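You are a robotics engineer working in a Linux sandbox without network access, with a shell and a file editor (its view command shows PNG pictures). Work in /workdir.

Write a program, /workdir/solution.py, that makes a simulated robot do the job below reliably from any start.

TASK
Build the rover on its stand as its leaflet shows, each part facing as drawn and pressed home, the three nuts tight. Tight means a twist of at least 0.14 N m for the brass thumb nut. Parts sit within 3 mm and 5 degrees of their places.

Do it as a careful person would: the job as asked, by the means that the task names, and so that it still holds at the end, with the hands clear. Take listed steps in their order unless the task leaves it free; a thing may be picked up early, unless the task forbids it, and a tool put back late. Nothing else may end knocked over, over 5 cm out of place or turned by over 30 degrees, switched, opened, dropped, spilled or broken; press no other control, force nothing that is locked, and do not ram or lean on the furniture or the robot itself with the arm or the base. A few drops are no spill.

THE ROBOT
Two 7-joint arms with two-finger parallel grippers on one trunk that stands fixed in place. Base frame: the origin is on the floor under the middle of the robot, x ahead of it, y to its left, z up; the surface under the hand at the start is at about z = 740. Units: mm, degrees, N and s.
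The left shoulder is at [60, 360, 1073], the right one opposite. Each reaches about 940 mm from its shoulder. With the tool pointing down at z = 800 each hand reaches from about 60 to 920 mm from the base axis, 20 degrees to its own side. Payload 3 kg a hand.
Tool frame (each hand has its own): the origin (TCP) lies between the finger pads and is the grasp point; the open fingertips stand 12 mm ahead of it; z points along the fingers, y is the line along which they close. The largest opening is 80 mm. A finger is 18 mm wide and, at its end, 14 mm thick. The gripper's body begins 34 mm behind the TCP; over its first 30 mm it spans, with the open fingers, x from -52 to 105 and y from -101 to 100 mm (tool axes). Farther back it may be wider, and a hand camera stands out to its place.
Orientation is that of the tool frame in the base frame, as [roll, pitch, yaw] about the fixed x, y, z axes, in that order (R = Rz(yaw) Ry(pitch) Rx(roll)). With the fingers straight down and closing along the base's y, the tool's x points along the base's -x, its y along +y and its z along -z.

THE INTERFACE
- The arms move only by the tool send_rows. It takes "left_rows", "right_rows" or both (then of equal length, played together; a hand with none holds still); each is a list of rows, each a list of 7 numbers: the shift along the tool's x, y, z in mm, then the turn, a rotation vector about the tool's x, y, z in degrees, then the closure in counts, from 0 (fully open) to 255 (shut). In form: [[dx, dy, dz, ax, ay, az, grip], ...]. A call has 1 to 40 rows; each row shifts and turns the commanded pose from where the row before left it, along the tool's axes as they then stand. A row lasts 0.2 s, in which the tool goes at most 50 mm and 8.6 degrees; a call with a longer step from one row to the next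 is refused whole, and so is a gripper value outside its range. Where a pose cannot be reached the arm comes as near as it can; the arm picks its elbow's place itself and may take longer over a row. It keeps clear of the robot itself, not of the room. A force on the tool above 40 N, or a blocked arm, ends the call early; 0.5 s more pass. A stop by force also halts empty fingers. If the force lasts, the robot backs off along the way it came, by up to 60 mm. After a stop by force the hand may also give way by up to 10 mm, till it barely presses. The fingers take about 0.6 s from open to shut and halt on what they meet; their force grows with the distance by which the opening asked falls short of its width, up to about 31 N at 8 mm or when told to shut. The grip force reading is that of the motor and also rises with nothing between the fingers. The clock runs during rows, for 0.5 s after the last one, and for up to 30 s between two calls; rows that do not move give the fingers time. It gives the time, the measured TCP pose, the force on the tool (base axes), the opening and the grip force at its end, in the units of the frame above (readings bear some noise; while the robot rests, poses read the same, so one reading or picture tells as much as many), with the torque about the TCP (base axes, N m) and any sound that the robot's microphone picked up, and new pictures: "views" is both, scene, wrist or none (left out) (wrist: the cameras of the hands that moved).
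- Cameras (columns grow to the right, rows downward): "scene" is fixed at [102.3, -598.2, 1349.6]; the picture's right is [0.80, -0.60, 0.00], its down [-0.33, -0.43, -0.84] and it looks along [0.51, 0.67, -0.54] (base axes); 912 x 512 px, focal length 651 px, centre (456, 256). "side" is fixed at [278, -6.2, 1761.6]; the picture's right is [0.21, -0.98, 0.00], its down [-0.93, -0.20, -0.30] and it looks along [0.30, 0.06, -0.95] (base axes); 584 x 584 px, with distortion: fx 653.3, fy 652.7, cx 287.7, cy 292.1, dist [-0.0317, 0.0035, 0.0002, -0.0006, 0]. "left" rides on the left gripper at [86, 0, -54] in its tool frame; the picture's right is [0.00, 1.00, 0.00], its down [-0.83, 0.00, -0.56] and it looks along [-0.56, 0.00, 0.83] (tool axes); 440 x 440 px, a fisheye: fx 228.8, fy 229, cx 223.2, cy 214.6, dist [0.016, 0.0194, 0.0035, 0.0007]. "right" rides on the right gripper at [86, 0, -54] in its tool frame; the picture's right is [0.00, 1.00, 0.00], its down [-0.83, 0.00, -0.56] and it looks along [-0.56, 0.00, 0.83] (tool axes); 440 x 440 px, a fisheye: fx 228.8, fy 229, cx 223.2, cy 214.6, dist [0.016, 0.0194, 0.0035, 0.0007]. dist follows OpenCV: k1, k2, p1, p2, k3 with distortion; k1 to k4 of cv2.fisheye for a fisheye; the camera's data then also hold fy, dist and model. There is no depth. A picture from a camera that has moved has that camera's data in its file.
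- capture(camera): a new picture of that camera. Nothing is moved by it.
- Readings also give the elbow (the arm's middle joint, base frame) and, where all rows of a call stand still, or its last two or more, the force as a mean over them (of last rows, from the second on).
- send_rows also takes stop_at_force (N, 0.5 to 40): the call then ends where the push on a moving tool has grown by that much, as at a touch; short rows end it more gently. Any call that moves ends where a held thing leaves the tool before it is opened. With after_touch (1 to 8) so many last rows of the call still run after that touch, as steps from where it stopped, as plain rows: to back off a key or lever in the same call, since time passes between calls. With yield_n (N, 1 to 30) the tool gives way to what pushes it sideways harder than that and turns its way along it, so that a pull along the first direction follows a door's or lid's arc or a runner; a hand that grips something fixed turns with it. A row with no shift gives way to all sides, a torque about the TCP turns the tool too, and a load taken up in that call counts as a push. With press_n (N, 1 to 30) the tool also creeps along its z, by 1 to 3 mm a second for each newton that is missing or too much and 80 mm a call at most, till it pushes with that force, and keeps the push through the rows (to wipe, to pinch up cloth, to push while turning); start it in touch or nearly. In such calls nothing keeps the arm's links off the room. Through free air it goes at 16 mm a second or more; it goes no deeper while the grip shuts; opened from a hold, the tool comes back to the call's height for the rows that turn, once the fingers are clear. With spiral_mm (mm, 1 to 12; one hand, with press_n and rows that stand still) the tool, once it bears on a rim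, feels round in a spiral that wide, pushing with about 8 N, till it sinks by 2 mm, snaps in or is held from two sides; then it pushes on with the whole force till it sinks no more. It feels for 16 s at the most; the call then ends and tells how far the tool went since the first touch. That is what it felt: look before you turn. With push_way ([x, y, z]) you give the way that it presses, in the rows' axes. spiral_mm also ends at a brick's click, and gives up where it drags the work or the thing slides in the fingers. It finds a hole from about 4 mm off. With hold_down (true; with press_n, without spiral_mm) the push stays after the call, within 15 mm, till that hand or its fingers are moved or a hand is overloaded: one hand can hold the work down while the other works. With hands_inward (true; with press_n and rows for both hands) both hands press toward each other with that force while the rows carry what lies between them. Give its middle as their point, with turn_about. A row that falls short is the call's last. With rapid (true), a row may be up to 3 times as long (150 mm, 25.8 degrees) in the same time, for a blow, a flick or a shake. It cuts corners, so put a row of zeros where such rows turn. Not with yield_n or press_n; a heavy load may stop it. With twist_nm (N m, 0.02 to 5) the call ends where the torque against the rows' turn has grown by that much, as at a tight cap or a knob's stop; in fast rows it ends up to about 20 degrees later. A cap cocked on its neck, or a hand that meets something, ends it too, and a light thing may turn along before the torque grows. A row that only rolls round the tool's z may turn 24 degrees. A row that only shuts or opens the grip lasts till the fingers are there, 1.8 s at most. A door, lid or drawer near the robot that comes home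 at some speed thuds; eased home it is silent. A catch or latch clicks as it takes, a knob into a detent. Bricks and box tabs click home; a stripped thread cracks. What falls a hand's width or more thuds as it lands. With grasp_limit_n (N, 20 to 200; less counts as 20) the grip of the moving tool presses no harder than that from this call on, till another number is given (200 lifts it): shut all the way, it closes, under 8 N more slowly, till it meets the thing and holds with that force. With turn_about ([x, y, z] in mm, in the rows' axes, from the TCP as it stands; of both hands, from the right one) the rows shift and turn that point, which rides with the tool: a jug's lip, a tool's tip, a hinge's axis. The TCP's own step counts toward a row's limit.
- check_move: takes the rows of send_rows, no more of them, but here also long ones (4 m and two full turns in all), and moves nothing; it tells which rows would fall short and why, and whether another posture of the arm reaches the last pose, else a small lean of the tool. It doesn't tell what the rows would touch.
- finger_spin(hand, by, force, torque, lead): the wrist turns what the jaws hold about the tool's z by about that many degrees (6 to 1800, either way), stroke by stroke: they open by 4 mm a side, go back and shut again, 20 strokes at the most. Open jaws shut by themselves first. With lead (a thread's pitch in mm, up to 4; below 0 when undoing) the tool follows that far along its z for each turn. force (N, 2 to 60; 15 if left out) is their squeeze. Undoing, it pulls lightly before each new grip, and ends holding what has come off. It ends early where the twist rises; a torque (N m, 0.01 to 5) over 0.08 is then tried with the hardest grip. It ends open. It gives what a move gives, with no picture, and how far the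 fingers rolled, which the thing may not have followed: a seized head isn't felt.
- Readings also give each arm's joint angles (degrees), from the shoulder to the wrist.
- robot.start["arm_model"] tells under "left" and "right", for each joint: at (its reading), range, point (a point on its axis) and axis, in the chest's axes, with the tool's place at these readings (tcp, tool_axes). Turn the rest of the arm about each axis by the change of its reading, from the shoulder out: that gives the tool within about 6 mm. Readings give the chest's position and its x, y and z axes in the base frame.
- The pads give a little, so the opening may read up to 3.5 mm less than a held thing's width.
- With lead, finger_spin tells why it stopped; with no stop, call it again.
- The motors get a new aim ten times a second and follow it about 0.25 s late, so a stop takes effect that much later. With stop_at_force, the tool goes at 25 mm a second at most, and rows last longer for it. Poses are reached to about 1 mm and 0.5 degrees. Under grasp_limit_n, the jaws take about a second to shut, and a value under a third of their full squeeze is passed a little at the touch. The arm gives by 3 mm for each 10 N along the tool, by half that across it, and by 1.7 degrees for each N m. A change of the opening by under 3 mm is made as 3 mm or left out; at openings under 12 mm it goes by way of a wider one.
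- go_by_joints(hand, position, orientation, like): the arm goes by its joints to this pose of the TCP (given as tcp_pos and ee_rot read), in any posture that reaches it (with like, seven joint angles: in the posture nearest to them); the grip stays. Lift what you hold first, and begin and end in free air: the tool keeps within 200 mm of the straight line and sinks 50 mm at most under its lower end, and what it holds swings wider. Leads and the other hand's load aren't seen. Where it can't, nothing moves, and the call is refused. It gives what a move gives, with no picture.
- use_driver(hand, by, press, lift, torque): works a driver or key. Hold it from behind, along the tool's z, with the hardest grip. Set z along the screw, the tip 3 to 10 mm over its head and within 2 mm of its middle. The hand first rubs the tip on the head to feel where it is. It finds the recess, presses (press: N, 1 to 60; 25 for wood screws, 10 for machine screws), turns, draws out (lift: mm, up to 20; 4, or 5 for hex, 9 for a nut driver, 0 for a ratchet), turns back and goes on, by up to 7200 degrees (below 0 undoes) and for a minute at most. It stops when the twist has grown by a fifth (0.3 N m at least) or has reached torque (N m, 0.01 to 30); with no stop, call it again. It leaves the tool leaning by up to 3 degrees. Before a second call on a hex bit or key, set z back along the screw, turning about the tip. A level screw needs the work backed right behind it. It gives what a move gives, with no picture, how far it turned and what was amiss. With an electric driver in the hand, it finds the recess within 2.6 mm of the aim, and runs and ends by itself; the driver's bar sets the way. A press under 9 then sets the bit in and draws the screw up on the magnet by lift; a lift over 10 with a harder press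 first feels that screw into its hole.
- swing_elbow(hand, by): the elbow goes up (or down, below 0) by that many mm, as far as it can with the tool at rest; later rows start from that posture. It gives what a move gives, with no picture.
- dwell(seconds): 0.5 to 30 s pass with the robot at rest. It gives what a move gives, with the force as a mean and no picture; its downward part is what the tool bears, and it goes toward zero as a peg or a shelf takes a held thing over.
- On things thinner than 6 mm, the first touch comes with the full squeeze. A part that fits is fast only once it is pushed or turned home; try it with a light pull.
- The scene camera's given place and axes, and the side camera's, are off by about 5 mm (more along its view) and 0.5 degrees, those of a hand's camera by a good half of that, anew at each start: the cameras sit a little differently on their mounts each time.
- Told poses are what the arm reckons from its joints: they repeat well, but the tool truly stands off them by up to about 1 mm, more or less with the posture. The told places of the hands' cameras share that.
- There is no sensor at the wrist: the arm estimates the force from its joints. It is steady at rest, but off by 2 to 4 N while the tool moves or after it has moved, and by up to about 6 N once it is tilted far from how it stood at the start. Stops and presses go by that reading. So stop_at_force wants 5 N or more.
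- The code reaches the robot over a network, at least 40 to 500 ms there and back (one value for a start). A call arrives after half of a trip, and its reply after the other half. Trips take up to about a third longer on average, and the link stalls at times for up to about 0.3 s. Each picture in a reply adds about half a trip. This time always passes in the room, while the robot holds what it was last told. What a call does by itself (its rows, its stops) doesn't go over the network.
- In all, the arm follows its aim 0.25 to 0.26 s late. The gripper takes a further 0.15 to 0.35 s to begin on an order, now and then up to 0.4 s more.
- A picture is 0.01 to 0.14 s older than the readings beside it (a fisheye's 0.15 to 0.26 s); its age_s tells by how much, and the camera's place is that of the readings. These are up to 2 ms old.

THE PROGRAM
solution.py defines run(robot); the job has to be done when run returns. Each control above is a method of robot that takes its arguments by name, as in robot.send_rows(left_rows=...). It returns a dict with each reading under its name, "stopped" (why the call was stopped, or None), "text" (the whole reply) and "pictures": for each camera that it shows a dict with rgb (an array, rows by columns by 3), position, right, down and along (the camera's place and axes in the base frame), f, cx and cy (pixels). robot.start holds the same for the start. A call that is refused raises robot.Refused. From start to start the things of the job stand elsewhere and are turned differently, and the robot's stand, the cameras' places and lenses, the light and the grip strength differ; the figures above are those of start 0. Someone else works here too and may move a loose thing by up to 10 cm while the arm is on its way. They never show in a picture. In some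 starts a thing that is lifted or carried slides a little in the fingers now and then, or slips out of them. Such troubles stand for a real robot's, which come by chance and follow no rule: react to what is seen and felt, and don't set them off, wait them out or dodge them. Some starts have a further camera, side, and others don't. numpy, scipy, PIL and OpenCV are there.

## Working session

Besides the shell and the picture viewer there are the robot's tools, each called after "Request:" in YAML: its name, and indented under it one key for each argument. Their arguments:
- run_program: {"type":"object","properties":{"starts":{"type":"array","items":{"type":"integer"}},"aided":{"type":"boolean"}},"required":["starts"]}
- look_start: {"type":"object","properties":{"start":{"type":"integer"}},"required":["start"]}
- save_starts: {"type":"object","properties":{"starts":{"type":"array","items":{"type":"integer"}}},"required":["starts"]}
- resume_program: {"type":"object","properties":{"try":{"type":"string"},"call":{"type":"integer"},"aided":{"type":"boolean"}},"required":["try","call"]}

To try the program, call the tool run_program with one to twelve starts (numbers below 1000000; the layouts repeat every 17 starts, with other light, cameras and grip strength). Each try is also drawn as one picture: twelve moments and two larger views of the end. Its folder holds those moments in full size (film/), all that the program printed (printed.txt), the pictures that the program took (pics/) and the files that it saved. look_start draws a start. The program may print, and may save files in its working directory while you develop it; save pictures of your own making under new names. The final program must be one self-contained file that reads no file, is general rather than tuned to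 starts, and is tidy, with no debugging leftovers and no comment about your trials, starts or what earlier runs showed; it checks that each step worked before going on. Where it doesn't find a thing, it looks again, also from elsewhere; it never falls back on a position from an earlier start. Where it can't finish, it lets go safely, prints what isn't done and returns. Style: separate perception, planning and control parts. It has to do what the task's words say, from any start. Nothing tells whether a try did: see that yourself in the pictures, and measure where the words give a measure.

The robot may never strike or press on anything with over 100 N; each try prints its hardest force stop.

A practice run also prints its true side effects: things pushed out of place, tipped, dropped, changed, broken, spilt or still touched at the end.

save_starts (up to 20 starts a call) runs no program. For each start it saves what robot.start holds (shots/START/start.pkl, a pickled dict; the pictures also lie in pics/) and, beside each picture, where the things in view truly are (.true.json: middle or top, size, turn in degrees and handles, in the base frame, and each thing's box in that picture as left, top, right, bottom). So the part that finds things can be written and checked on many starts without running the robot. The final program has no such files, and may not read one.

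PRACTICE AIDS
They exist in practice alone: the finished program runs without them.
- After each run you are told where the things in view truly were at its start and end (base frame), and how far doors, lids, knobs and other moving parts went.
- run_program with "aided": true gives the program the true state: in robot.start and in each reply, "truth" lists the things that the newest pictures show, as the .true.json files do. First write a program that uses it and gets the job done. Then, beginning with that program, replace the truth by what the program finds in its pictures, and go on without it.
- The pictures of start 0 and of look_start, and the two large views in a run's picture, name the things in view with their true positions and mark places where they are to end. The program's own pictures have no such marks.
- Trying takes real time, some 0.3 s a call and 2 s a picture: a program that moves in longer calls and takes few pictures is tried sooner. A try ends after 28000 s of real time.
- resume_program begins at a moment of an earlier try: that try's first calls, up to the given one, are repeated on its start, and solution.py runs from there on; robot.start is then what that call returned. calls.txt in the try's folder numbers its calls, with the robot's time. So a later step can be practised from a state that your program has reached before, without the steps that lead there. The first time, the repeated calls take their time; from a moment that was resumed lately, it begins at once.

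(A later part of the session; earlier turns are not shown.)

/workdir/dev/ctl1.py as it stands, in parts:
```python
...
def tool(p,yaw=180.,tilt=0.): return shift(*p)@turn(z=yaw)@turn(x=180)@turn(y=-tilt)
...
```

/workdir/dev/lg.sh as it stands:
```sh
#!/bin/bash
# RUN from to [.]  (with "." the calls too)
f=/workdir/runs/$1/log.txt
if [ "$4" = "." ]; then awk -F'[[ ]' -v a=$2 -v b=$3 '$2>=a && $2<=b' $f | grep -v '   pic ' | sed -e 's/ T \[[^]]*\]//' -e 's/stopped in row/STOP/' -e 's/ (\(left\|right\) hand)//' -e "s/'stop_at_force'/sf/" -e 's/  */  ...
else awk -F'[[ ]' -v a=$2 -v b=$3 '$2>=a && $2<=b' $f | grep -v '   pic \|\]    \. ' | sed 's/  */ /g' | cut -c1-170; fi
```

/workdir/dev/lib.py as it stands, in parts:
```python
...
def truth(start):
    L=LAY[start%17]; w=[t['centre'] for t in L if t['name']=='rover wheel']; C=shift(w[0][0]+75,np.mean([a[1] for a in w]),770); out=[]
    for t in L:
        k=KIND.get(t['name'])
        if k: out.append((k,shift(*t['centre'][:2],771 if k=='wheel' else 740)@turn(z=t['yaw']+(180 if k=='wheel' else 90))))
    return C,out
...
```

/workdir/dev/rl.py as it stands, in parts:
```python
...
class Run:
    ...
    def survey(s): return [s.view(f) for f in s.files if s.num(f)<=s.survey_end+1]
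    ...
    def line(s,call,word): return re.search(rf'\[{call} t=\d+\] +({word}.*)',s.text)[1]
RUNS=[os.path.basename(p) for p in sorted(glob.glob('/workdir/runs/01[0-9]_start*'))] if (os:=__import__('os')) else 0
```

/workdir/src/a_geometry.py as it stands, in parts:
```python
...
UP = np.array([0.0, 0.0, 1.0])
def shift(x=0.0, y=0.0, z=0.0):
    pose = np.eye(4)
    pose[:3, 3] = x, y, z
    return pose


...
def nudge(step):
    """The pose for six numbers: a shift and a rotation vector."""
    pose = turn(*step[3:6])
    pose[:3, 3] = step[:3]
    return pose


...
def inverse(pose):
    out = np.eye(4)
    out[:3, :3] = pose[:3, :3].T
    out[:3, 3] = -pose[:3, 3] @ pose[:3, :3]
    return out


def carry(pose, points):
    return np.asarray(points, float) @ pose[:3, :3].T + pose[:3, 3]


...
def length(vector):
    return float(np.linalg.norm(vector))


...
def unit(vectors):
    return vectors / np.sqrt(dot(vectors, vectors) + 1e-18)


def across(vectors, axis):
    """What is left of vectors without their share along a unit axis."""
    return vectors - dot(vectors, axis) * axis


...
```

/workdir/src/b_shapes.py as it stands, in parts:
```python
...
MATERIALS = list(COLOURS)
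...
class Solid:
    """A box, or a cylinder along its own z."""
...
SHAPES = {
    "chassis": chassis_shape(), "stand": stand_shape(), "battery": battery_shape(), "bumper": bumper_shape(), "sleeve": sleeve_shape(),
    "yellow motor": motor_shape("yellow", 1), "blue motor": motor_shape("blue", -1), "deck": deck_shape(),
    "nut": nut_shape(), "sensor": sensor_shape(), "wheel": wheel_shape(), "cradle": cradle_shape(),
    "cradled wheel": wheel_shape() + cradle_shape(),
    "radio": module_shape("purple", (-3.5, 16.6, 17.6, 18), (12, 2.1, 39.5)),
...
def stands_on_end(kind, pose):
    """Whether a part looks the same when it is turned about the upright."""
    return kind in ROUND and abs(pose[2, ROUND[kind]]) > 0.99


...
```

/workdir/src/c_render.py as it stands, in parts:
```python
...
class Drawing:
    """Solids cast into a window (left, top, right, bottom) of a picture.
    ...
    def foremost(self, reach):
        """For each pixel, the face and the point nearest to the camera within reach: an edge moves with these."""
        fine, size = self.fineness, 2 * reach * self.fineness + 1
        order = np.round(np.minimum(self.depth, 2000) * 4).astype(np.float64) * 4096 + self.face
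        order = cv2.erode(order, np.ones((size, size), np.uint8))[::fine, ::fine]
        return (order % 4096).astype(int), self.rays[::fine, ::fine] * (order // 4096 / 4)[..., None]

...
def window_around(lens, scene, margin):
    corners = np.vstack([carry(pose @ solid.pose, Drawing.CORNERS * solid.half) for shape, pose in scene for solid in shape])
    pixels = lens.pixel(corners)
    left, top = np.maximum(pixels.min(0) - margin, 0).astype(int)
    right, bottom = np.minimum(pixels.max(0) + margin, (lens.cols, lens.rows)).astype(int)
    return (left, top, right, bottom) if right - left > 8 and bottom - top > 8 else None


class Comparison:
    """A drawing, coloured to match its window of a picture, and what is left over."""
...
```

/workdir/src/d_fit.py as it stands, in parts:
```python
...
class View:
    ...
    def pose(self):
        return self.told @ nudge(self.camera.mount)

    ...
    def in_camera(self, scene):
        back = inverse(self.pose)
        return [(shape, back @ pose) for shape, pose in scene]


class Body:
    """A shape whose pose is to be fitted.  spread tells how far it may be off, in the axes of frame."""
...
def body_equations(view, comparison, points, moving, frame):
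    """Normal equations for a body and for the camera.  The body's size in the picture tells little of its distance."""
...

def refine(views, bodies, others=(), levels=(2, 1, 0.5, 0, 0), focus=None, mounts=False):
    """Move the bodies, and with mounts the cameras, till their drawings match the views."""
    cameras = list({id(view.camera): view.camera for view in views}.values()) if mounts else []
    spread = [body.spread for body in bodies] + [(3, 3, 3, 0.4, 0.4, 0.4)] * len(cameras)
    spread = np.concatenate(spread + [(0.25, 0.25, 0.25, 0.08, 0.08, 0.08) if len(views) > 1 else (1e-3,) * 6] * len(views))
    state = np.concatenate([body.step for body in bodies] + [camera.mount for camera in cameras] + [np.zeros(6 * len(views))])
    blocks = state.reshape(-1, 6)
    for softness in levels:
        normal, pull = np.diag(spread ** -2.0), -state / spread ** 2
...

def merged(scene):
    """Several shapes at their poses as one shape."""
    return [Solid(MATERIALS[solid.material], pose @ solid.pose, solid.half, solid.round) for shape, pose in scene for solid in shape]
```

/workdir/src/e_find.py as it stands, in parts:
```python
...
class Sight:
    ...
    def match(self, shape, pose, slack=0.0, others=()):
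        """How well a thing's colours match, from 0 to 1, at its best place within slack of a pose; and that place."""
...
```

```bash
cd /workdir; dev/lg.sh 011_start103 560 660 . 200 | tail -60; ls runs/011_start103
```

```text
[612 t=1050] rover [-0.1 -0.3 0.1 -0.2 -0.3 -0.3]
[612 t=1050] in hand nut 0.96 [-0.4 0.3 -0.8 0.2 -2.3 0. ]
[612 t=1050] slide [-0.1 0.4 -0.8 0.2 -2.3 0. ] score 0.96 1.00 width 20.40 20.60
[613 t=1052] . l n=1 [740.7 -17. 840.4] yaw=152 err=4.2/1.2 w=20.4 F [1.7 2.8 6.7] q [26 60 5 59 -5 61 3] 
[614 t=1052] . l n=2 [740.7 -17.2 840.2] yaw=151 err=10.3/1.2 w=20.4 F [-5.3 7. 23.5] q [26 60 5 59 -5 61 2] 
[615 t=1054] . l n=8 {sf: 7} [740.6 -17.3 840.4] yaw=151 err=22.3/0.3 w=20.4 F [-0.4 1.4 5.1] q [26 60 5 59 -5 61 2] STOP 3: touch
[615 t=1054] felt rear nut 20.31
[616 t=1070] . l n=3 {'press_n': 8, 'spiral_mm': 3.5} [743. -15.5 840.4] yaw=151 err=3.0/0.5 w=20.4 F [-4.4 0.5 6.2] q [26 60 5 58 -5 62 2] 
[616 t=1070] spiral rear nut 20.31 lateral [ 4.9 4.3 20.3] False
[617 t=1072] . l n=4 [742.9 -14. 852.5] yaw=151 err=4.2/0.6 w=20.4 F [ 0. 1.4 -2. ] q [26 59 5 59 -5 63 2] 
[617 t=1072] SETBACK the part doesn't go in
[618 t=1074] . l n=5 [708.4 180.9 853.5] yaw=150 err=3.5/0.4 w=20.4 F [ 0.7 -0.2 1.1] q [ 12 37 4 98 -4 44 -12] 
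[619 t=1075] . l n=3 [708.8 181. 787.8] yaw=150 err=2.7/0.5 w=20.4 F [-0.4 0.2 0.7] q [ 12 44 4 97 -5 39 -11] 
[620 t=1076] . l n=2 [708.6 181.2 787.4] yaw=150 err=3.2/0.6 w=20.4 F [-0.2 0.2 0.2] q [ 12 44 4 97 -5 39 -11] 
[621 t=1077] . l n=2 [710.5 179.9 789.7] yaw=150 err=0.6/0.3 w=20.4 F [ 0.2 -0.3 0. ] q [ 12 44 4 96 -4 40 -12] 
[622 t=1080] . l n=9 {sf: 7} [710.4 179.9 758.5] yaw=150 err=1.7/0.3 w=20.4 F [-0.8 0.4 2. ] q [ 12 48 4 95 -4 37 -12] STOP 9: touch
[623 t=1081] . l n=1 [710.4 179.9 758.4] yaw=150 err=0.1/0.0 w=37.4 F [-0.8 0.3 1.8] q [ 12 48 4 95 -4 37 -12] 
[624 t=1082] . l n=5 [709.9 179.4 818.2] yaw=150 err=0.8/0.0 w=37.4 F [ 0.2 1.2 -1.2] q [ 11 41 5 97 -4 42 -12] 
[625 t=1083] . l n=1 [710. 179.4 818. ] yaw=150 err=0.8/0.0 w=37.4 F [ 0.1 1.1 -1.2] q [ 11 41 5 97 -4 42 -12] 
[626 t=1083] confirm nut 0.99 [ 1.5 -0.3 0. ]
[626 t=1083] take nut [709.4 180.3 740. ] left cost 0.3 tilt 0 skew 0 width 21.6 pick 0.0 open 38 place 0.3 [596. 37. 0. -15.] [692. 60. 0. -0.]
[627 t=1084] . l n=1 [709.1 180.5 819.3] yaw=150 err=0.5/0.3 w=37.4 F [ 1.4 0.6 -1.1] q [ 12 41 4 97 -4 42 -12] 
[628 t=1085] . l n=1 [709. 180.4 819.1] yaw=150 err=0.7/0.3 w=37.4 F [ 1.3 0.4 -1. ] q [ 12 41 4 97 -4 42 -12] 
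[629 t=1085] confirm nut 0.99 [-0.2 0.2 -0. ]
[630 t=1088] . l n=12 {sf: 7} [709.7 179.9 759.8] yaw=150 err=0.3/0.3 w=37.4 F [-0.1 0.4 1.2] q [ 12 48 4 95 -5 38 -12] 
[631 t=1089] . l n=1 [709.7 180. 760. ] yaw=150 err=0.4/0.3 w=37.4 F [0. 0.4 1.2] q [ 12 48 4 95 -5 38 -12] 
[632 t=1089] confirm nut 1.00 [-1.3 -0.2 -0. ]
[633 t=1091] . l n=2 [709.8 179.9 758.7] yaw=150 err=0.9/0.3 w=20.4 F [-0.1 0.6 0.9] q [ 12 48 4 95 -5 37 -12] 
[634 t=1092] . l n=1 [709.8 179.9 758.7] yaw=150 err=0.9/0.3 w=20.4 F [-0.1 0.4 1. ] q [ 12 48 4 95 -5 37 -12] 
[635 t=1092] in hand nut 1.00 [-0.1 0.3 -0.1 0.1 -0.4 0.1]
[636 t=1093] . l n=3 [709.2 180.1 794.5] yaw=150 err=0.4/0.4 w=20.4 F [-0.3 1.2 -0.6] q [ 12 44 4 97 -5 40 -12] 
[637 t=1094] . l n=2 [709.2 179.2 840.4] yaw=150 err=1.1/0.4 w=20.4 F [-0.8 0.8 -1.6] q [ 12 39 5 98 -4 44 -12] 
[638 t=1096] . l n=5 [740. -14.6 845.3] yaw=151 err=7.1/0.9 w=20.6 F [-2.9 15. 9.4] q [26 59 5 60 -6 62 2] 
[638 t=1096] SETBACK the arm fell short
[639 t=1097] . l n=5 [708. 174.7 838. ] yaw=150 err=9.2/0.5 w=20.6 F [-1.2 -0.9 0.4] q [ 11 39 5 98 -4 43 -11] 
[639 t=1097] SETBACK the arm fell short
[640 t=1099] . l n=2 [709.9 179.5 788.9] yaw=150 err=0.6/0.5 w=20.6 F [-1.3 -0.1 1.4] q [ 11 44 5 96 -5 39 -12] 
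[641 t=1101] . l n=9 {sf: 7} [709.8 179.8 759.8] yaw=150 err=4.1/0.5 w=20.6 F [-0.1 1.1 0.2] q [ 11 48 5 95 -5 37 -12] STOP 9: touch
[642 t=1102] . l n=1 [709.7 179.8 759.8] yaw=150 err=0.1/0.0 w=37.7 F [-0.2 1. 0.2] q [ 11 48 5 95 -5 37 -12] 
[643 t=1104] . l n=5 [709.8 179.6 819.7] yaw=150 err=0.2/0.1 w=37.7 F [ 0.1 1. -0.7] q [ 11 41 5 97 -4 42 -12] 
[644 t=1105] . l n=1 [709.8 179.5 819.5] yaw=150 err=0.4/0.0 w=37.7 F [ 0. 1. -0.7] q [ 11 41 5 97 -4 42 -12] 
[645 t=1105] confirm nut 0.99 [ 4.8 0.7 -0. ]
[645 t=1105] take nut [706.3 181.4 740. ] left cost 0.3 tilt 0 skew 0 width 21.6 pick 0.0 open 38 place 0.3 [592. 36. 0. -15.] [692. 60. 0. -0.]
[646 t=1106] . l n=1 [706.8 180.7 819.7] yaw=150 err=0.8/0.3 w=37.7 F [0.4 0.8 1.2] q [ 11 41 5 98 -5 42 -11] 
[647 t=1107] . l n=1 [706.9 180.7 819.7] yaw=150 err=0.9/0.4 w=37.7 F [0.4 0.8 1.2] q [ 11 41 5 98 -5 42 -11] 
[648 t=1107] confirm nut 0.98 [ 0.2 0. -0. ]
[649 t=1110] . l n=12 {sf: 7} [706.5 181.4 759.7] yaw=150 err=0.4/0.4 w=37.7 F [-0.1 0.8 1.1] q [ 12 48 4 96 -5 37 -11] 
[650 t=1111] . l n=1 [706.5 181.4 759.7] yaw=150 err=0.4/0.4 w=37.7 F [0. 0.8 0.9] q [ 12 48 4 96 -5 37 -11] 
[651 t=1111] confirm nut 1.00 [-1.9 -0.1 -0. ]
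[652 t=1112] . l n=2 [706.5 181.4 759.6] yaw=150 err=0.4/0.4 w=20.6 F [0. 0.8 1.1] q [ 12 48 4 96 -5 37 -11] 
[653 t=1113] . l n=1 [706.5 181.4 759.6] yaw=150 err=0.4/0.4 w=20.6 F [0.2 0.8 1. ] q [ 12 48 4 96 -5 37 -11] 
[654 t=1113] in hand nut 1.00 [-0. 0. -0.3 -0. 2.9 -0.1]
[655 t=1115] . l n=3 [706. 181.2 794. ] yaw=150 err=0.6/0.4 w=20.6 F [ 0.5 0.1 -0.1] q [ 11 43 5 98 -5 40 -11] 
[656 t=1116] . l n=2 [705.3 181.1 841.4] yaw=150 err=0.9/0.4 w=20.6 F [-0.3 2.2 -2.1] q [ 11 38 5 99 -5 44 -12] 
[657 t=1117] . l n=5 [738.7 -15. 846. ] yaw=150 err=6.2/0.7 w=20.6 F [-4.8 14.5 8.4] q [26 59 6 60 -6 62 2] 
[657 t=1117] SETBACK the arm fell short
[658 t=1119] . l n=5 [705.6 176.7 840. ] yaw=150 err=7.6/0.6 w=20.6 F [-0.5 0.7 1.2] q [ 10 38 6 99 -4 43 -12] 
[658 t=1119] SETBACK the arm fell short
[659 t=1120] . l n=2 [707. 181. 790.1] yaw=150 err=0.8/0.2 w=20.6 F [-1. 0.4 1. ] q [ 11 44 5 97 -5 39 -11] 
[660 t=1123] . l n=9 {sf: 7} [707. 181. 760.3] yaw=150 err=3.8/0.2 w=20.6 F [-0.8 0.7 1.4] q [ 11 48 5 96 -6 37 -11] STOP 9: touch
calls.txt
film
film.png
log.txt
pics
printed.txt
solution.py
views.pkl
```

```bash
cd /workdir; dev/lg.sh 011_start103 0 560 | grep -v "confirm\|rover\|in hand\|slide" | cut -c1-150 | tail -60; python3 dev/vw.py 011_start103 612; ls runs/011_start103/film
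```

```text
[216 t=317] take sleeve [549.2 -5.3 740. ] right cost 0.1 tilt 0 skew 0 width 14.2 pick 0.0 open 30 place 0.1 [526. 29. 0. -12.] [673. 53. 0. -18.]
[235 t=342] felt rear sleeve -0.29
[239 t=346] DONE rear sleeve True False
[239 t=346] ===== left sleeve
[239 t=346] take sleeve [ 672.5 -217.1 740. ] right cost 0.2 tilt 0 skew 0 width 14.2 pick 0.0 open 30 place 0.2 [550. 32. 0. -2.] [623. 44. 0. -58.]
[260 t=373] felt left sleeve 0.01
[264 t=376] DONE left sleeve True False
[264 t=376] ===== right sleeve
[269 t=387] take sleeve [ 502.5 -289.8 740. ] left cost 0.5 tilt 6 skew 0 width 14.2 pick 0.2 open 30 place 0.2 [ 687. 48. 3. -153.] [660. 55. 6. -50.
[269 t=387] route faults 1 back 170 rise 190
[271 t=396] SETBACK the arm fell short
[271 t=396] take sleeve [ 502.5 -289.8 740. ] left cost 0.5 tilt 6 skew 0 width 14.2 pick 0.2 open 30 place 0.2 [ 687. 48. 3. -153.] [660. 55. 6. -50.
[292 t=423] felt right sleeve 0.01
[296 t=427] DONE right sleeve True False
[296 t=427] ===== deck
[296 t=427] take deck [761. 222.6 740. ] left cost 0.7 tilt 0 skew 0 width 20.0 pick 0.1 open 36 place 0.1 [631. 43. 0. -89.] [653. 51. 0. -59.]
[319 t=455] felt deck 0.10
[323 t=458] DONE deck True False
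[323 t=458] ===== rear nut
[323 t=458] take nut [ 510.1 -237.3 740. ] left cost 0.5 tilt 0 skew 0 width 21.6 pick 0.2 open 38 place 0.3 [ 669. 49. 0. -120.] [692. 60. 0. -1.]
[344 t=485] felt rear nut 6.41
[347 t=490] stroke 2.53 right 0 20 240
[350 t=494] SETBACK the arm fell short
[354 t=501] take nut [ 665.1 -132.4 740. ] right cost 0.4 tilt -6 skew 0 width 21.6 pick 0.1 open 38 place 0.2 [565. 32. 11. -85.] [668. 53. 7. -84.]
[376 t=527] felt rear nut 21.20
[377 t=544] spiral rear nut 21.00 lateral [ 0.8 3.5 21. ] False
[380 t=546] replanned hold 0.17 0.21
[386 t=552] felt rear nut 20.53
[387 t=569] spiral rear nut 20.33 lateral [-0.4 -0.9 20.3] False
[390 t=570] replanned hold 0.85 0.17
[396 t=576] felt rear nut 21.03
[397 t=593] spiral rear nut 21.12 lateral [ 0.4 5.1 21.1] False
[398 t=594] SETBACK the part doesn't go in
[412 t=617] take nut [547. 78.5 740. ] left cost 0.4 tilt 0 skew 0 width 21.6 pick 0.2 open 38 place 0.2 [486. 23. 0. -45.] [689. 59. 0. -0.]
[434 t=642] felt rear nut 21.41
[435 t=660] spiral rear nut 21.11 lateral [-1.3 0.3 21.1] False
[441 t=665] felt rear nut 21.41
[442 t=682] spiral rear nut 21.01 lateral [-3.5 2.6 21. ] False
[448 t=688] felt rear nut 21.21
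[449 t=704] spiral rear nut 21.11 lateral [-0.5 5.7 21.1] False
[450 t=706] SETBACK the part doesn't go in
[458 t=716] take nut [708.3 179.6 740. ] left cost 0.3 tilt 0 skew 0 width 21.6 pick 0.0 open 38 place 0.3 [595. 37. 0. -14.] [692. 60. 0. 0.]
[475 t=733] felt rear nut 21.21
[476 t=750] spiral rear nut 21.02 lateral [-1.4 -0.7 21. ] False
[482 t=756] felt rear nut 20.92
[483 t=773] spiral rear nut 20.71 lateral [-1.9 0.9 20.7] False
[489 t=779] felt rear nut 21.01
[490 t=796] spiral rear nut 21.11 lateral [ 1.8 4.8 21.1] False
[491 t=797] SETBACK the part doesn't go in
[499 t=808] take nut [709.2 180.3 740. ] left cost 0.3 tilt 0 skew 0 width 21.6 pick 0.0 open 38 place 0.3 [595. 37. 0. -15.] [691. 60. 0. -0.]
[516 t=825] felt rear nut 21.31
[517 t=842] spiral rear nut 21.21 lateral [ 2.4 1.6 21.2] False
[523 t=848] felt rear nut 21.22
[524 t=864] spiral rear nut 21.11 lateral [ 4.1 5.5 21.1] False
[530 t=870] felt rear nut 20.92
[531 t=887] spiral rear nut 21.01 lateral [ 3.9 5.5 21. ] False
[532 t=888] SETBACK the part doesn't go in
[541 t=899] take nut [709.4 180. 740. ] left cost 0.3 tilt 0 skew 0 width 21.6 pick 0.0 open 38 place 0.3 [596. 37. 0. -15.] [692. 60. 0. -0.]
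[559 t=917] felt rear nut 20.81
[560 t=934] spiral rear nut 20.71 lateral [ 3.5 1.6 20.7] False
00_0s.png
01_39s.png
02_85s.png
03_126s.png
04_182s.png
05_258s.png
06_324s.png
07_450s.png
08_637s.png
09_864s.png
10_960s.png
11_1135s.png
```

View /workdir/runs/011_start103/film.png

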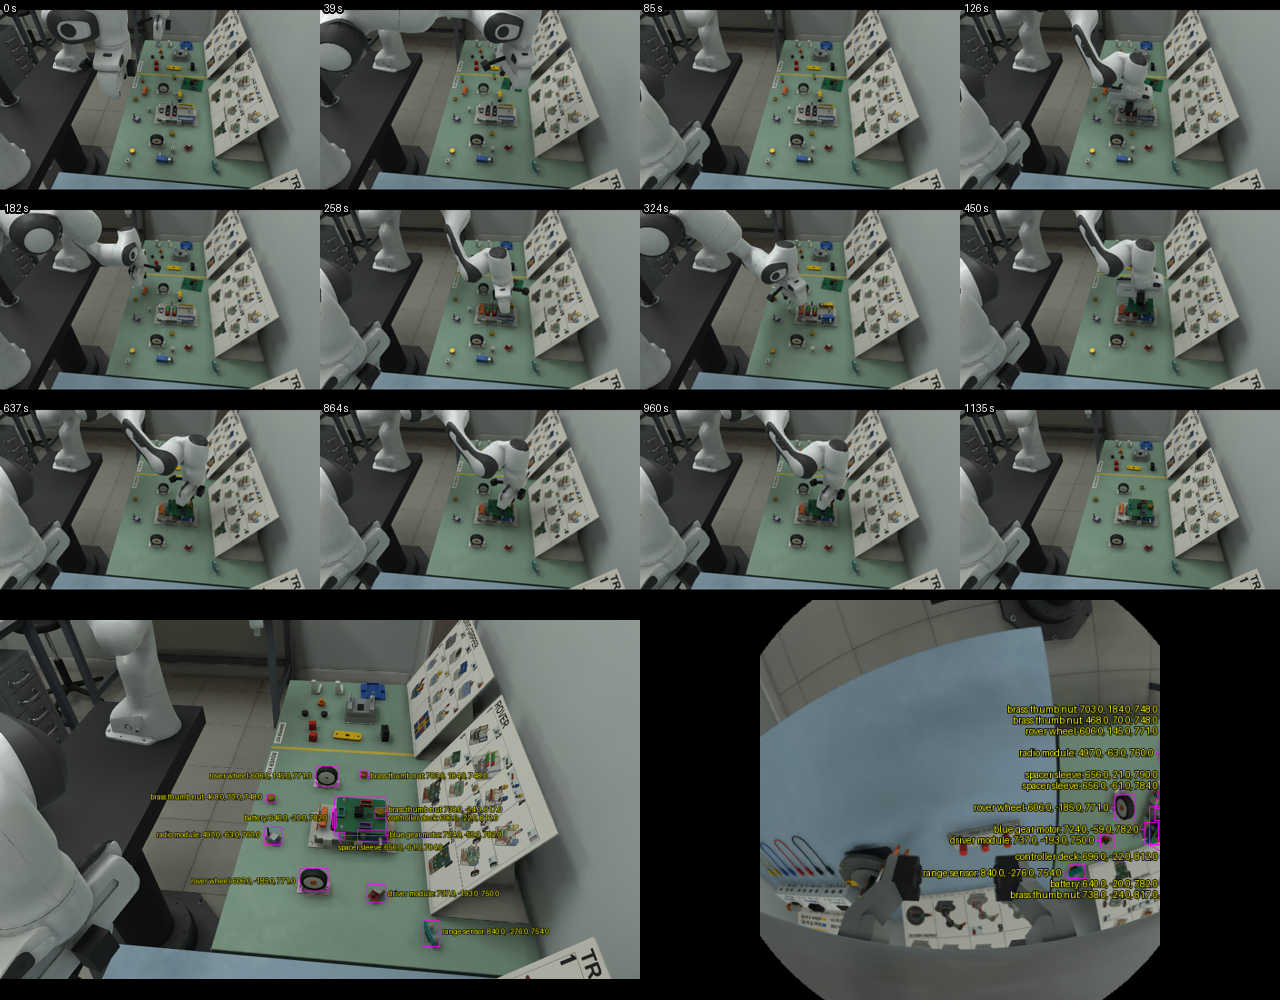

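```bash
cd /workdir; cp -r src src_011; python3 - <<'EOF'
import re
s=open('src/d_fit.py').read()
old=s[s.index('def refine('):s.index('def merged(')]
new='''def refine(views, bodies, others=(), levels=(2, 1, 0.5, 0, 0), mounts=False):
    """Move the bodies till their drawings match the views.  With mounts the cameras move too, and the fingertips count."""
    cameras = list({id(view.camera): view.camera for view in views}.values()) if mounts else []
    spread = [body.spread for body in bodies] + [(3, 3, 3, 0.4, 0.4, 0.4)] * len(cameras)
    spread = np.concatenate(spread + [(0.25, 0.25, 0.25, 0.08, 0.08, 0.08) if len(views) > 1 else (1e-3,) * 6] * len(views))
    state = np.concatenate([body.step for body in bodies] + [camera.mount for camera in cameras] + [np.zeros(6 * len(views))])
    blocks = state.reshape(-1, 6)
    for softness in levels:
        normal, pull = np.diag(spread ** -2.0), -state / spread ** 2
        for number, view in enumerate(views, len(bodies) + len(cameras)):
            back = inverse(view.pose @ nudge(blocks[number]))
            scene = [(body.shape, back @ body.pose) for body in bodies] + view.in_camera([view.fingers])
            window = window_around(view.lens, scene[:len(bodies) + mounts], 8 + 3 * int(softness))
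            if window is None:
                continue
            drawing = Drawing(view.lens, scene + [(shape, back @ pose) for shape, pose in others], window, 1 if softness >= 1 else 2)
            comparison = Comparison(view, drawing, softness)
            face, points = drawing.foremost(2 + int(1.5 * softness))
            for index in range(len(bodies) + mounts):
                moving = (drawing.owner[face] == index) & (comparison.weight > 0)
                spreading = np.zeros((12, len(blocks), 6))
                if index < len(bodies):
                    frame = back @ bodies[index].frame @ shift(*bodies[index].step[:3])
                    spreading[:6, index] = spreading[6:, number] = np.eye(6)
                else:
                    frame = scene[index][1]
                    moving &= carry(inverse(frame), points)[..., 2] > ZMIN
                if mounts:
                    spreading[6:, len(bodies) + cameras.index(view.camera)] = np.eye(6)
                if moving.sum() >= 20:
                    square, push = body_equations(view, comparison, points, moving, frame)
                    spreading = spreading.reshape(12, -1)
                    normal += spreading.T @ square @ spreading
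                    pull += spreading.T @ push
        state += np.linalg.solve(normal, pull) * 1.35
        for body, step in zip(bodies, blocks):
            body.step, body.pose = step.copy(), body.frame @ nudge(step) @ body.in_frame
        for camera, mount in zip(cameras, blocks[len(bodies):]):
            camera.mount = mount.copy()
    return bodies[0].pose


'''
open('src/d_fit.py','w').write(s.replace(old,new))
EOF
cat > dev/t_cal2.py <<'EOF'
exec(open('/workdir/dev/rl.py').read())
from collections import defaultdict
ZMIN=float(sys.argv[1]); OFF=np.array(eval(sys.argv[2])); runs=RUNS[int(sys.argv[3])::int(sys.argv[4])]
_fs=finger_shape
def finger_shape(w): return [Solid(MATERIALS[s.material],shift(*OFF)@s.pose,s.half,s.round) for s in _fs(w)]
K=defaultdict(list)
for name in runs:
    r=Run(name); C,T=truth(r.start); V=r.survey()[1:]
    close=[v for i,v in enumerate(V) if length(v.tool[:2,3]-r.stand[:2,3])<110 and v.tool[2,3]<920 or i==0 or v.camera is not V[i-1].camera]
    old={s:c.mount.copy() for s,c in r.cams.items()}
    for c in r.cams.values(): c.mount=np.zeros(6)
    bodies=[Body(SHAPES[k],r.chassis,(5,5,0.05,0.02,0.02,3)) for k in("chassis","stand")]
    refine(close,bodies,levels=(4,3,2,2,1,1,0.5,0.5,0,0,0),mounts=True)
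    D=defaultdict(list)
    for rec in r.R:
        if rec['label']!='confirm': continue
        m=re.match(r'confirm (.*?) ([\d.]+) \[(.*)\]',r.line(rec['call'],'confirm')); pose=rec['scene'][0][1]
        tr=min([q[:3,3] for k,q in T if k==m[1]] or [np.ones(3)*9999],key=lambda p:length(p-pose[:3,3]))
        near=rec['tool'][2,3]-pose[2,3]<45
        if length(tr-pose[:3,3])<6 and float(m[2])>0.7:
            v,scene=r.rec(rec); b=Body(scene[0][0],pose,(3,3,0,0,0,0 if stands_on_end(m[1],pose) else 4),shift(*pose[:3,3]))
            refine([v],[b],scene[1:],(1,1,0.5,0,0)); e=b.pose[:3,3]-tr
            ex=e@unit(across(rec['tool'][:3,0],UP)); ey=e@rec['tool'][:3,1]
            K[m[1],near].append((ex,ey))
            if m[1] in('nut','sleeve','battery','deck'): D[rec['side'],near].append((ex,ey))
    for s in r.cams: print(name[4:],s[0],len(close),old[s].round(1),r.cams[s].mount.round(1),'far',np.mean(D[s,False] or [(9,9)],0).round(1),'near',np.mean(D[s,True] or [(9,9)],0).round(1),len(D[s,True]),flush=True)
for k in sorted(K): print(k,len(K[k]),np.mean(K[k],0).round(1),np.std(K[k],0).round(1))
EOF
export OMP_NUM_THREADS=1; (time python3 dev/t_cal2.py -7 "(0.6,0,0.5)" 0 2 > /tmp/a.txt) 2>&1 | grep real & python3 dev/t_cal2.py 99 "(0.6,0,0.5)" 0 2 > /tmp/b.txt; wait; cat /tmp/a.txt; echo; cat /tmp/b.txt
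```

```text
real	1m17.162s
start0 r 6 [ 4.7 -1.8  0.2  0.1  0.2  0.1] [ 0.2 -1.2 -0.1  0.2  0.6  0.9] far [-0.6 -4.3] near [-1.5 -2.9] 1
start0 l 6 [-0.6 -1.4  1.6 -0.2 -0.4  0.1] [-1.  -1.2  1.6 -0.2 -0.6  0.4] far [-0.2  0.1] near [0.3 0.5] 1
start7 r 6 [ 0.8 -1.6 -1.4 -0.  -0.2 -0. ] [ 2.  -2.8 -1.3 -0.1 -0.6  0.1] far [0.4 1.5] near [1.4 2.1] 1
start7 l 6 [-0.7  0.4  0.8 -0.   0.  -0.1] [-0.4  0.5  1.2  0.  -0.1  0.1] far [9. 9.] near [9. 9.] 0
start103 l 6 [ 2.6  0.1  1.1 -0.3 -0.2 -0.1] [ 1.7 -0.4  3.1 -0.3 -0.2  0. ] far [-0.2 -0.1] near [-0.4  0.1] 4
start103 r 6 [2.1 0.6 0.5 0.  0.6 0. ] [2.3 0.2 2.1 0.  0.4 0.1] far [ 0.9 -0.3] near [ 0.1 -0.1] 4
start105 r 6 [ 0.5  0.8 -3.3  0.   0.3 -0.2] [ 1.  -2.6  1.5 -0.5  0.1 -0. ] far [ 2.6 -0.6] near [-0.1 -0.5] 2
start105 l 6 [ 0.7  2.5  0.4 -0.2  0.2 -0.2] [ 0.5  1.4  3.4 -0.3  0.2  0.1] far [ 1.7 -0.6] near [ 2.1 -0.7] 2
start108 r 5 [-0.2  2.8  2.9  0.1  0.1  0.3] [ 0.6 -1.2  3.6 -0.6  0.1  1.1] far [ 2.6 -0.2] near [ 1.7 -0.6] 6
start108 l 5 [ 1.7  2.1 -3.   0.  -0.3 -0.2] [ 2.5 -0.2  0.3 -0.3 -0.4  0.2] far [ 1.3 -0.3] near [ 1.9 -0.5] 4
start110 l 5 [-1.5 -0.9  1.6  0.2  0.   0.4] [-1.5 -1.1  2.6  0.2  0.1  0.2] far [-0.   0.1] near [-0.4  0.4] 5
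start110 r 5 [ 1.3  3.6 -5.3  0.   0.1  0.1] [ 0.2  0.7 -1.7 -0.5  0.3 -0.1] far [ 2.3 -0. ] near [ 1.7 -0.2] 4
start112 l 5 [-0.2 -0.2  1.8  0.1 -0.2 -0.1] [ 0.1 -0.2  1.8  0.2 -0.3  0.2] far [0.  0.2] near [-1.2  0.2] 5
start112 r 5 [ 2.2  3.9 -4.3  0.2  0.   0.2] [ 2.5  1.2 -1.9 -0.1  0.1  0.3] far [3.1 0.6] near [1.4 0.2] 3
start114 r 5 [ 1.5 -3.5  1.7  0.   0.3 -0.3] [ 2.6  0.3 -5.   0.4 -0.2 -0.1] far [-3.3 -0.2] near [-3.4  0.2] 4
start114 l 5 [-2.9 -1.4 -4.5 -0.5  0.3 -0.4] [-2.7 -2.7 -1.4 -0.6  0.2  0.2] far [1.7 0.5] near [4.1 0.4] 1
('battery', np.False_) 16 [ 0.6 -0.2] [1.8 1.1]
('battery', np.True_) 16 [ 0.7 -0.1] [2.3 1.2]
('blue motor', np.False_) 7 [ 0.7 -0.3] [2.3 0.6]
('blue motor', np.True_) 7 [ 0.4 -0.2] [1.7 0.5]
('deck', np.False_) 5 [-0.1 -0.6] [1.4 1. ]
('deck', np.True_) 5 [-0.2 -0.6] [1.6 1.1]
('driver', np.False_) 3 [-0.1 -1. ] [1.2 0.6]
('driver', np.True_) 3 [-2.1 -0.8] [0.9 0.2]
('nut', np.False_) 9 [1.5 0.1] [1.2 0.4]
('nut', np.True_) 9 [ 1.7 -0. ] [2.1 0.4]
('radio', np.False_) 2 [0.8 0.2] [0.5 0.6]
('radio', np.True_) 2 [-1.4  0. ] [0.6 0.6]
('sensor', np.False_) 3 [-0.6  0.5] [1.8 0.7]
('sensor', np.True_) 3 [-1.   1.1] [0.9 1.2]
('sleeve', np.False_) 26 [ 0.4 -1.5] [1.9 2.1]
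('sleeve', np.True_) 17 [-0.7  0. ] [1.6 0.6]
('wheel', np.False_) 6 [ 0.2 -0.7] [0.9 1.6]
('wheel', np.True_) 4 [-1.5  0.3] [1.6 0.1]
('yellow motor', np.False_) 7 [0.7 0. ] [1.3 0.7]
('yellow motor', np.True_) 7 [1.1 0.1] [1.7 0.6]

start0 r 6 [ 4.7 -1.8  0.2  0.1  0.2  0.1] [ 4.4 -1.  -0.   0.2  0.2  0.3] far [-0.8 -1.1] near [-1.9 -0.7] 1
start0 l 6 [-0.6 -1.4  1.6 -0.2 -0.4  0.1] [-0.4 -1.5  1.8 -0.2 -0.5  0.3] far [0.3 1. ] near [0.8 1.3] 1
start7 r 6 [ 0.8 -1.6 -1.4 -0.  -0.2 -0. ] [ 2.5 -3.6 -0.1 -0.2 -0.6  0. ] far [1.3 1.9] near [3.3 2.6] 1
start7 l 6 [-0.7  0.4  0.8 -0.   0.  -0.1] [-0.6  0.5  1.2  0.  -0.1  0.1] far [9. 9.] near [9. 9.] 0
start103 l 6 [ 2.6  0.1  1.1 -0.3 -0.2 -0.1] [ 2.6  0.2  0.9 -0.3 -0.1 -0.3] far [-0.9  1. ] near [-1.9  1.2] 4
start103 r 6 [2.1 0.6 0.5 0.  0.6 0. ] [ 0.9  0.6  1.4 -0.   0.9 -0.1] far [ 0.2 -0.5] near [-0.8 -0.6] 4
start105 r 6 [ 0.5  0.8 -3.3  0.   0.3 -0.2] [ 1.4  2.  -1.7  0.2  0.2 -0.3] far [-1.   0.3] near [-1.7  0.5] 2
start105 l 6 [ 0.7  2.5  0.4 -0.2  0.2 -0.2] [ 0.6  2.2  0.4 -0.2  0.2 -0.2] far [ 1.1 -0.4] near [ 0.1 -0.5] 2
start108 r 5 [-0.2  2.8  2.9  0.1  0.1  0.3] [ 0.9  2.  -0.1 -0.3 -0.2  0. ] far [-0.5 -0.4] near [-2.4 -0.1] 6
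start108 l 5 [ 1.7  2.1 -3.   0.  -0.3 -0.2] [ 1.6  1.9 -2.2  0.  -0.2 -0.3] far [ 0.1 -0.6] near [ 0.2 -0.6] 4
start110 l 5 [-1.5 -0.9  1.6  0.2  0.   0.4] [-1.4 -1.4  3.3  0.1 -0.   0.5] far [ 0.1 -0.2] near [0.1 0. ] 5
start110 r 5 [ 1.3  3.6 -5.3  0.   0.1  0.1] [ 1.9  1.9 -1.4 -0.2 -0.   0. ] far [1.6 0.8] near [1.4 0.7] 4
start112 l 5 [-0.2 -0.2  1.8  0.1 -0.2 -0.1] [-0.4 -0.4  2.1  0.2 -0.  -0.4] far [0.1 0.3] near [-1.   0.5] 5
start112 r 5 [ 2.2  3.9 -4.3  0.2  0.   0.2] [ 2.8  2.1 -2.  -0.1  0.2 -0.2] far [1.9 1.1] near [0.3 0.9] 3
start114 r 5 [ 1.5 -3.5  1.7  0.   0.3 -0.3] [ 1.1 -4.   1.5 -0.   0.3 -0.3] far [ 0.3 -0.4] near [-0.3 -0.2] 4
start114 l 5 [-2.9 -1.4 -4.5 -0.5  0.3 -0.4] [-3.  -1.4 -4.2 -0.5  0.2 -0.3] far [0.6 0.2] near [1.  0.3] 1
('battery', np.False_) 16 [-0.   0.2] [0.8 0.8]
('battery', np.True_) 16 [-0.5  0.4] [1.7 0.9]
('blue motor', np.False_) 7 [0.1 0.1] [0.7 0.9]
('blue motor', np.True_) 7 [0.1 0.2] [1.2 1. ]
('deck', np.False_) 5 [-0.6 -0.5] [1.4 1.2]
('deck', np.True_) 5 [-1.  -0.4] [1.4 1.3]
('driver', np.False_) 3 [-0.6 -0.4] [0.7 0.7]
('driver', np.True_) 3 [-1.4 -0.2] [1.  0.5]
('nut', np.False_) 9 [0.6 0.3] [1.  0.6]
('nut', np.True_) 9 [0.  0.3] [1.8 0.6]
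('radio', np.False_) 2 [-0.   0.9] [0.8 0.5]
('radio', np.True_) 2 [-1.1  1.1] [0.3 0.5]
('sensor', np.False_) 3 [0.2 0.9] [0.4 0.7]
('sensor', np.True_) 3 [-0.6  1.2] [0.9 0.5]
('sleeve', np.False_) 26 [ 0.1 -0.3] [1.  0.9]
('sleeve', np.True_) 17 [-0.6  0.2] [1.2 0.8]
('wheel', np.False_) 6 [-0.3  0.2] [0.5 0.7]
('wheel', np.True_) 4 [-1.3  0.7] [1.3 0.4]
('yellow motor', np.False_) 7 [0.  0.3] [0.9 0.8]
('yellow motor', np.True_) 7 [0.4 0.5] [1.4 0.6]
```

```bash
cd /workdir; sed -i 's/^    close=\[v for i.*/    close=[v for c in r.cams.values() for i,v in enumerate([v for v in V if v.camera is c]) if i not in (1,2)]/' dev/t_cal2.py
export OMP_NUM_THREADS=1; python3 dev/t_cal2.py -7 "(0.6,0,0.5)" 0 2 > /tmp/a.txt & python3 dev/t_cal2.py 99 "(0.6,0,0.5)" 0 2 > /tmp/b.txt; wait; head -16 /tmp/a.txt; echo; head -16 /tmp/b.txt
```

```text
start0 r 6 [ 4.7 -1.8  0.2  0.1  0.2  0.1] [ 0.2 -1.2 -0.1  0.2  0.6  0.9] far [-0.6 -4.3] near [-1.5 -2.9] 1
start0 l 6 [-0.6 -1.4  1.6 -0.2 -0.4  0.1] [-1.  -1.2  1.6 -0.2 -0.6  0.4] far [-0.2  0.1] near [0.3 0.5] 1
start7 r 7 [ 0.8 -1.6 -1.4 -0.  -0.2 -0. ] [ 2.1 -2.7 -1.3 -0.1 -0.6  0.2] far [0.4 1.5] near [1.4 2.1] 1
start7 l 7 [-0.7  0.4  0.8 -0.   0.  -0.1] [-0.3  0.5  1.4  0.  -0.1  0.2] far [9. 9.] near [9. 9.] 0
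start103 l 7 [ 2.6  0.1  1.1 -0.3 -0.2 -0.1] [ 1.4 -0.3  3.3 -0.3 -0.1 -0.1] far [-0.2 -0.1] near [-0.4  0.1] 4
start103 r 7 [2.1 0.6 0.5 0.  0.6 0. ] [2.1 0.3 2.2 0.  0.5 0. ] far [ 0.9 -0.3] near [ 0.1 -0.2] 4
start105 r 7 [ 0.5  0.8 -3.3  0.   0.3 -0.2] [ 0.8 -2.5  1.7 -0.5  0.1 -0.1] far [ 2.5 -0.6] near [-0.1 -0.5] 2
start105 l 7 [ 0.7  2.5  0.4 -0.2  0.2 -0.2] [ 0.4  1.3  3.4 -0.3  0.2  0.1] far [ 1.8 -0.6] near [ 2.1 -0.7] 2
start108 r 5 [-0.2  2.8  2.9  0.1  0.1  0.3] [ 0.6 -1.2  3.6 -0.6  0.1  1.1] far [ 2.6 -0.2] near [ 1.7 -0.6] 6
start108 l 5 [ 1.7  2.1 -3.   0.  -0.3 -0.2] [ 2.5 -0.2  0.3 -0.3 -0.4  0.2] far [ 1.3 -0.3] near [ 1.9 -0.5] 4
start110 l 5 [-1.5 -0.9  1.6  0.2  0.   0.4] [-1.5 -1.1  2.6  0.2  0.1  0.2] far [-0.   0.1] near [-0.4  0.4] 5
start110 r 5 [ 1.3  3.6 -5.3  0.   0.1  0.1] [ 0.2  0.7 -1.7 -0.5  0.3 -0.1] far [ 2.3 -0. ] near [ 1.7 -0.2] 4
start112 l 6 [-0.2 -0.2  1.8  0.1 -0.2 -0.1] [-0.2 -0.6  3.3  0.2 -0.2  0.1] far [0.4 0.1] near [-0.1  0.1] 5
start112 r 6 [ 2.2  3.9 -4.3  0.2  0.   0.2] [ 2.5  1.3 -1.5 -0.1  0.1  0.2] far [2.9 0.6] near [1.3 0.3] 3
start114 r 5 [ 1.5 -3.5  1.7  0.   0.3 -0.3] [ 2.6  0.3 -5.   0.4 -0.2 -0.1] far [-3.3 -0.2] near [-3.4  0.2] 4
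start114 l 5 [-2.9 -1.4 -4.5 -0.5  0.3 -0.4] [-2.7 -2.7 -1.4 -0.6  0.2  0.2] far [1.7 0.5] near [4.1 0.4] 1

start0 r 6 [ 4.7 -1.8  0.2  0.1  0.2  0.1] [ 4.4 -1.  -0.   0.2  0.2  0.3] far [-0.8 -1.1] near [-1.9 -0.7] 1
start0 l 6 [-0.6 -1.4  1.6 -0.2 -0.4  0.1] [-0.4 -1.5  1.8 -0.2 -0.5  0.3] far [0.3 1. ] near [0.8 1.3] 1
start7 r 7 [ 0.8 -1.6 -1.4 -0.  -0.2 -0. ] [ 2.5 -3.6 -0.1 -0.2 -0.6 -0. ] far [1.3 1.9] near [3.2 2.6] 1
start7 l 7 [-0.7  0.4  0.8 -0.   0.  -0.1] [-0.7  0.6  1.2  0.  -0.1  0. ] far [9. 9.] near [9. 9.] 0
start103 l 7 [ 2.6  0.1  1.1 -0.3 -0.2 -0.1] [ 2.3  0.1  2.  -0.2 -0.1 -0. ] far [-0.5  0.8] near [-1.2  0.9] 4
start103 r 7 [2.1 0.6 0.5 0.  0.6 0. ] [ 1.2  0.5  1.4 -0.   0.7  0.1] far [ 0.4 -0.5] near [-0.7 -0.6] 4
start105 r 7 [ 0.5  0.8 -3.3  0.   0.3 -0.2] [ 1.5  2.  -1.8  0.2  0.2 -0.2] far [-0.9  0.2] near [-1.7  0.4] 2
start105 l 7 [ 0.7  2.5  0.4 -0.2  0.2 -0.2] [ 0.6  2.2  1.1 -0.2  0.2 -0. ] far [ 1.2 -0.5] near [ 0.5 -0.6] 2
start108 r 5 [-0.2  2.8  2.9  0.1  0.1  0.3] [ 0.9  2.  -0.1 -0.3 -0.2  0. ] far [-0.5 -0.4] near [-2.4 -0.1] 6
start108 l 5 [ 1.7  2.1 -3.   0.  -0.3 -0.2] [ 1.6  1.9 -2.2  0.  -0.2 -0.3] far [ 0.1 -0.6] near [ 0.2 -0.6] 4
start110 l 5 [-1.5 -0.9  1.6  0.2  0.   0.4] [-1.4 -1.4  3.3  0.1 -0.   0.5] far [ 0.1 -0.2] near [0.1 0. ] 5
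start110 r 5 [ 1.3  3.6 -5.3  0.   0.1  0.1] [ 1.9  1.9 -1.4 -0.2 -0.   0. ] far [1.6 0.8] near [1.4 0.7] 4
start112 l 6 [-0.2 -0.2  1.8  0.1 -0.2 -0.1] [-0.4 -0.5  3.1  0.2 -0.1 -0.2] far [0.3 0.2] near [-0.3  0.3] 5
start112 r 6 [ 2.2  3.9 -4.3  0.2  0.   0.2] [ 3.2  1.8 -1.3 -0.1  0.1 -0. ] far [2.3 1.2] near [0.5 1.1] 3
start114 r 5 [ 1.5 -3.5  1.7  0.   0.3 -0.3] [ 1.1 -4.   1.5 -0.   0.3 -0.3] far [ 0.3 -0.4] near [-0.3 -0.2] 4
start114 l 5 [-2.9 -1.4 -4.5 -0.5  0.3 -0.4] [-3.  -1.4 -4.2 -0.5  0.2 -0.3] far [0.6 0.2] near [1.  0.3] 1
```

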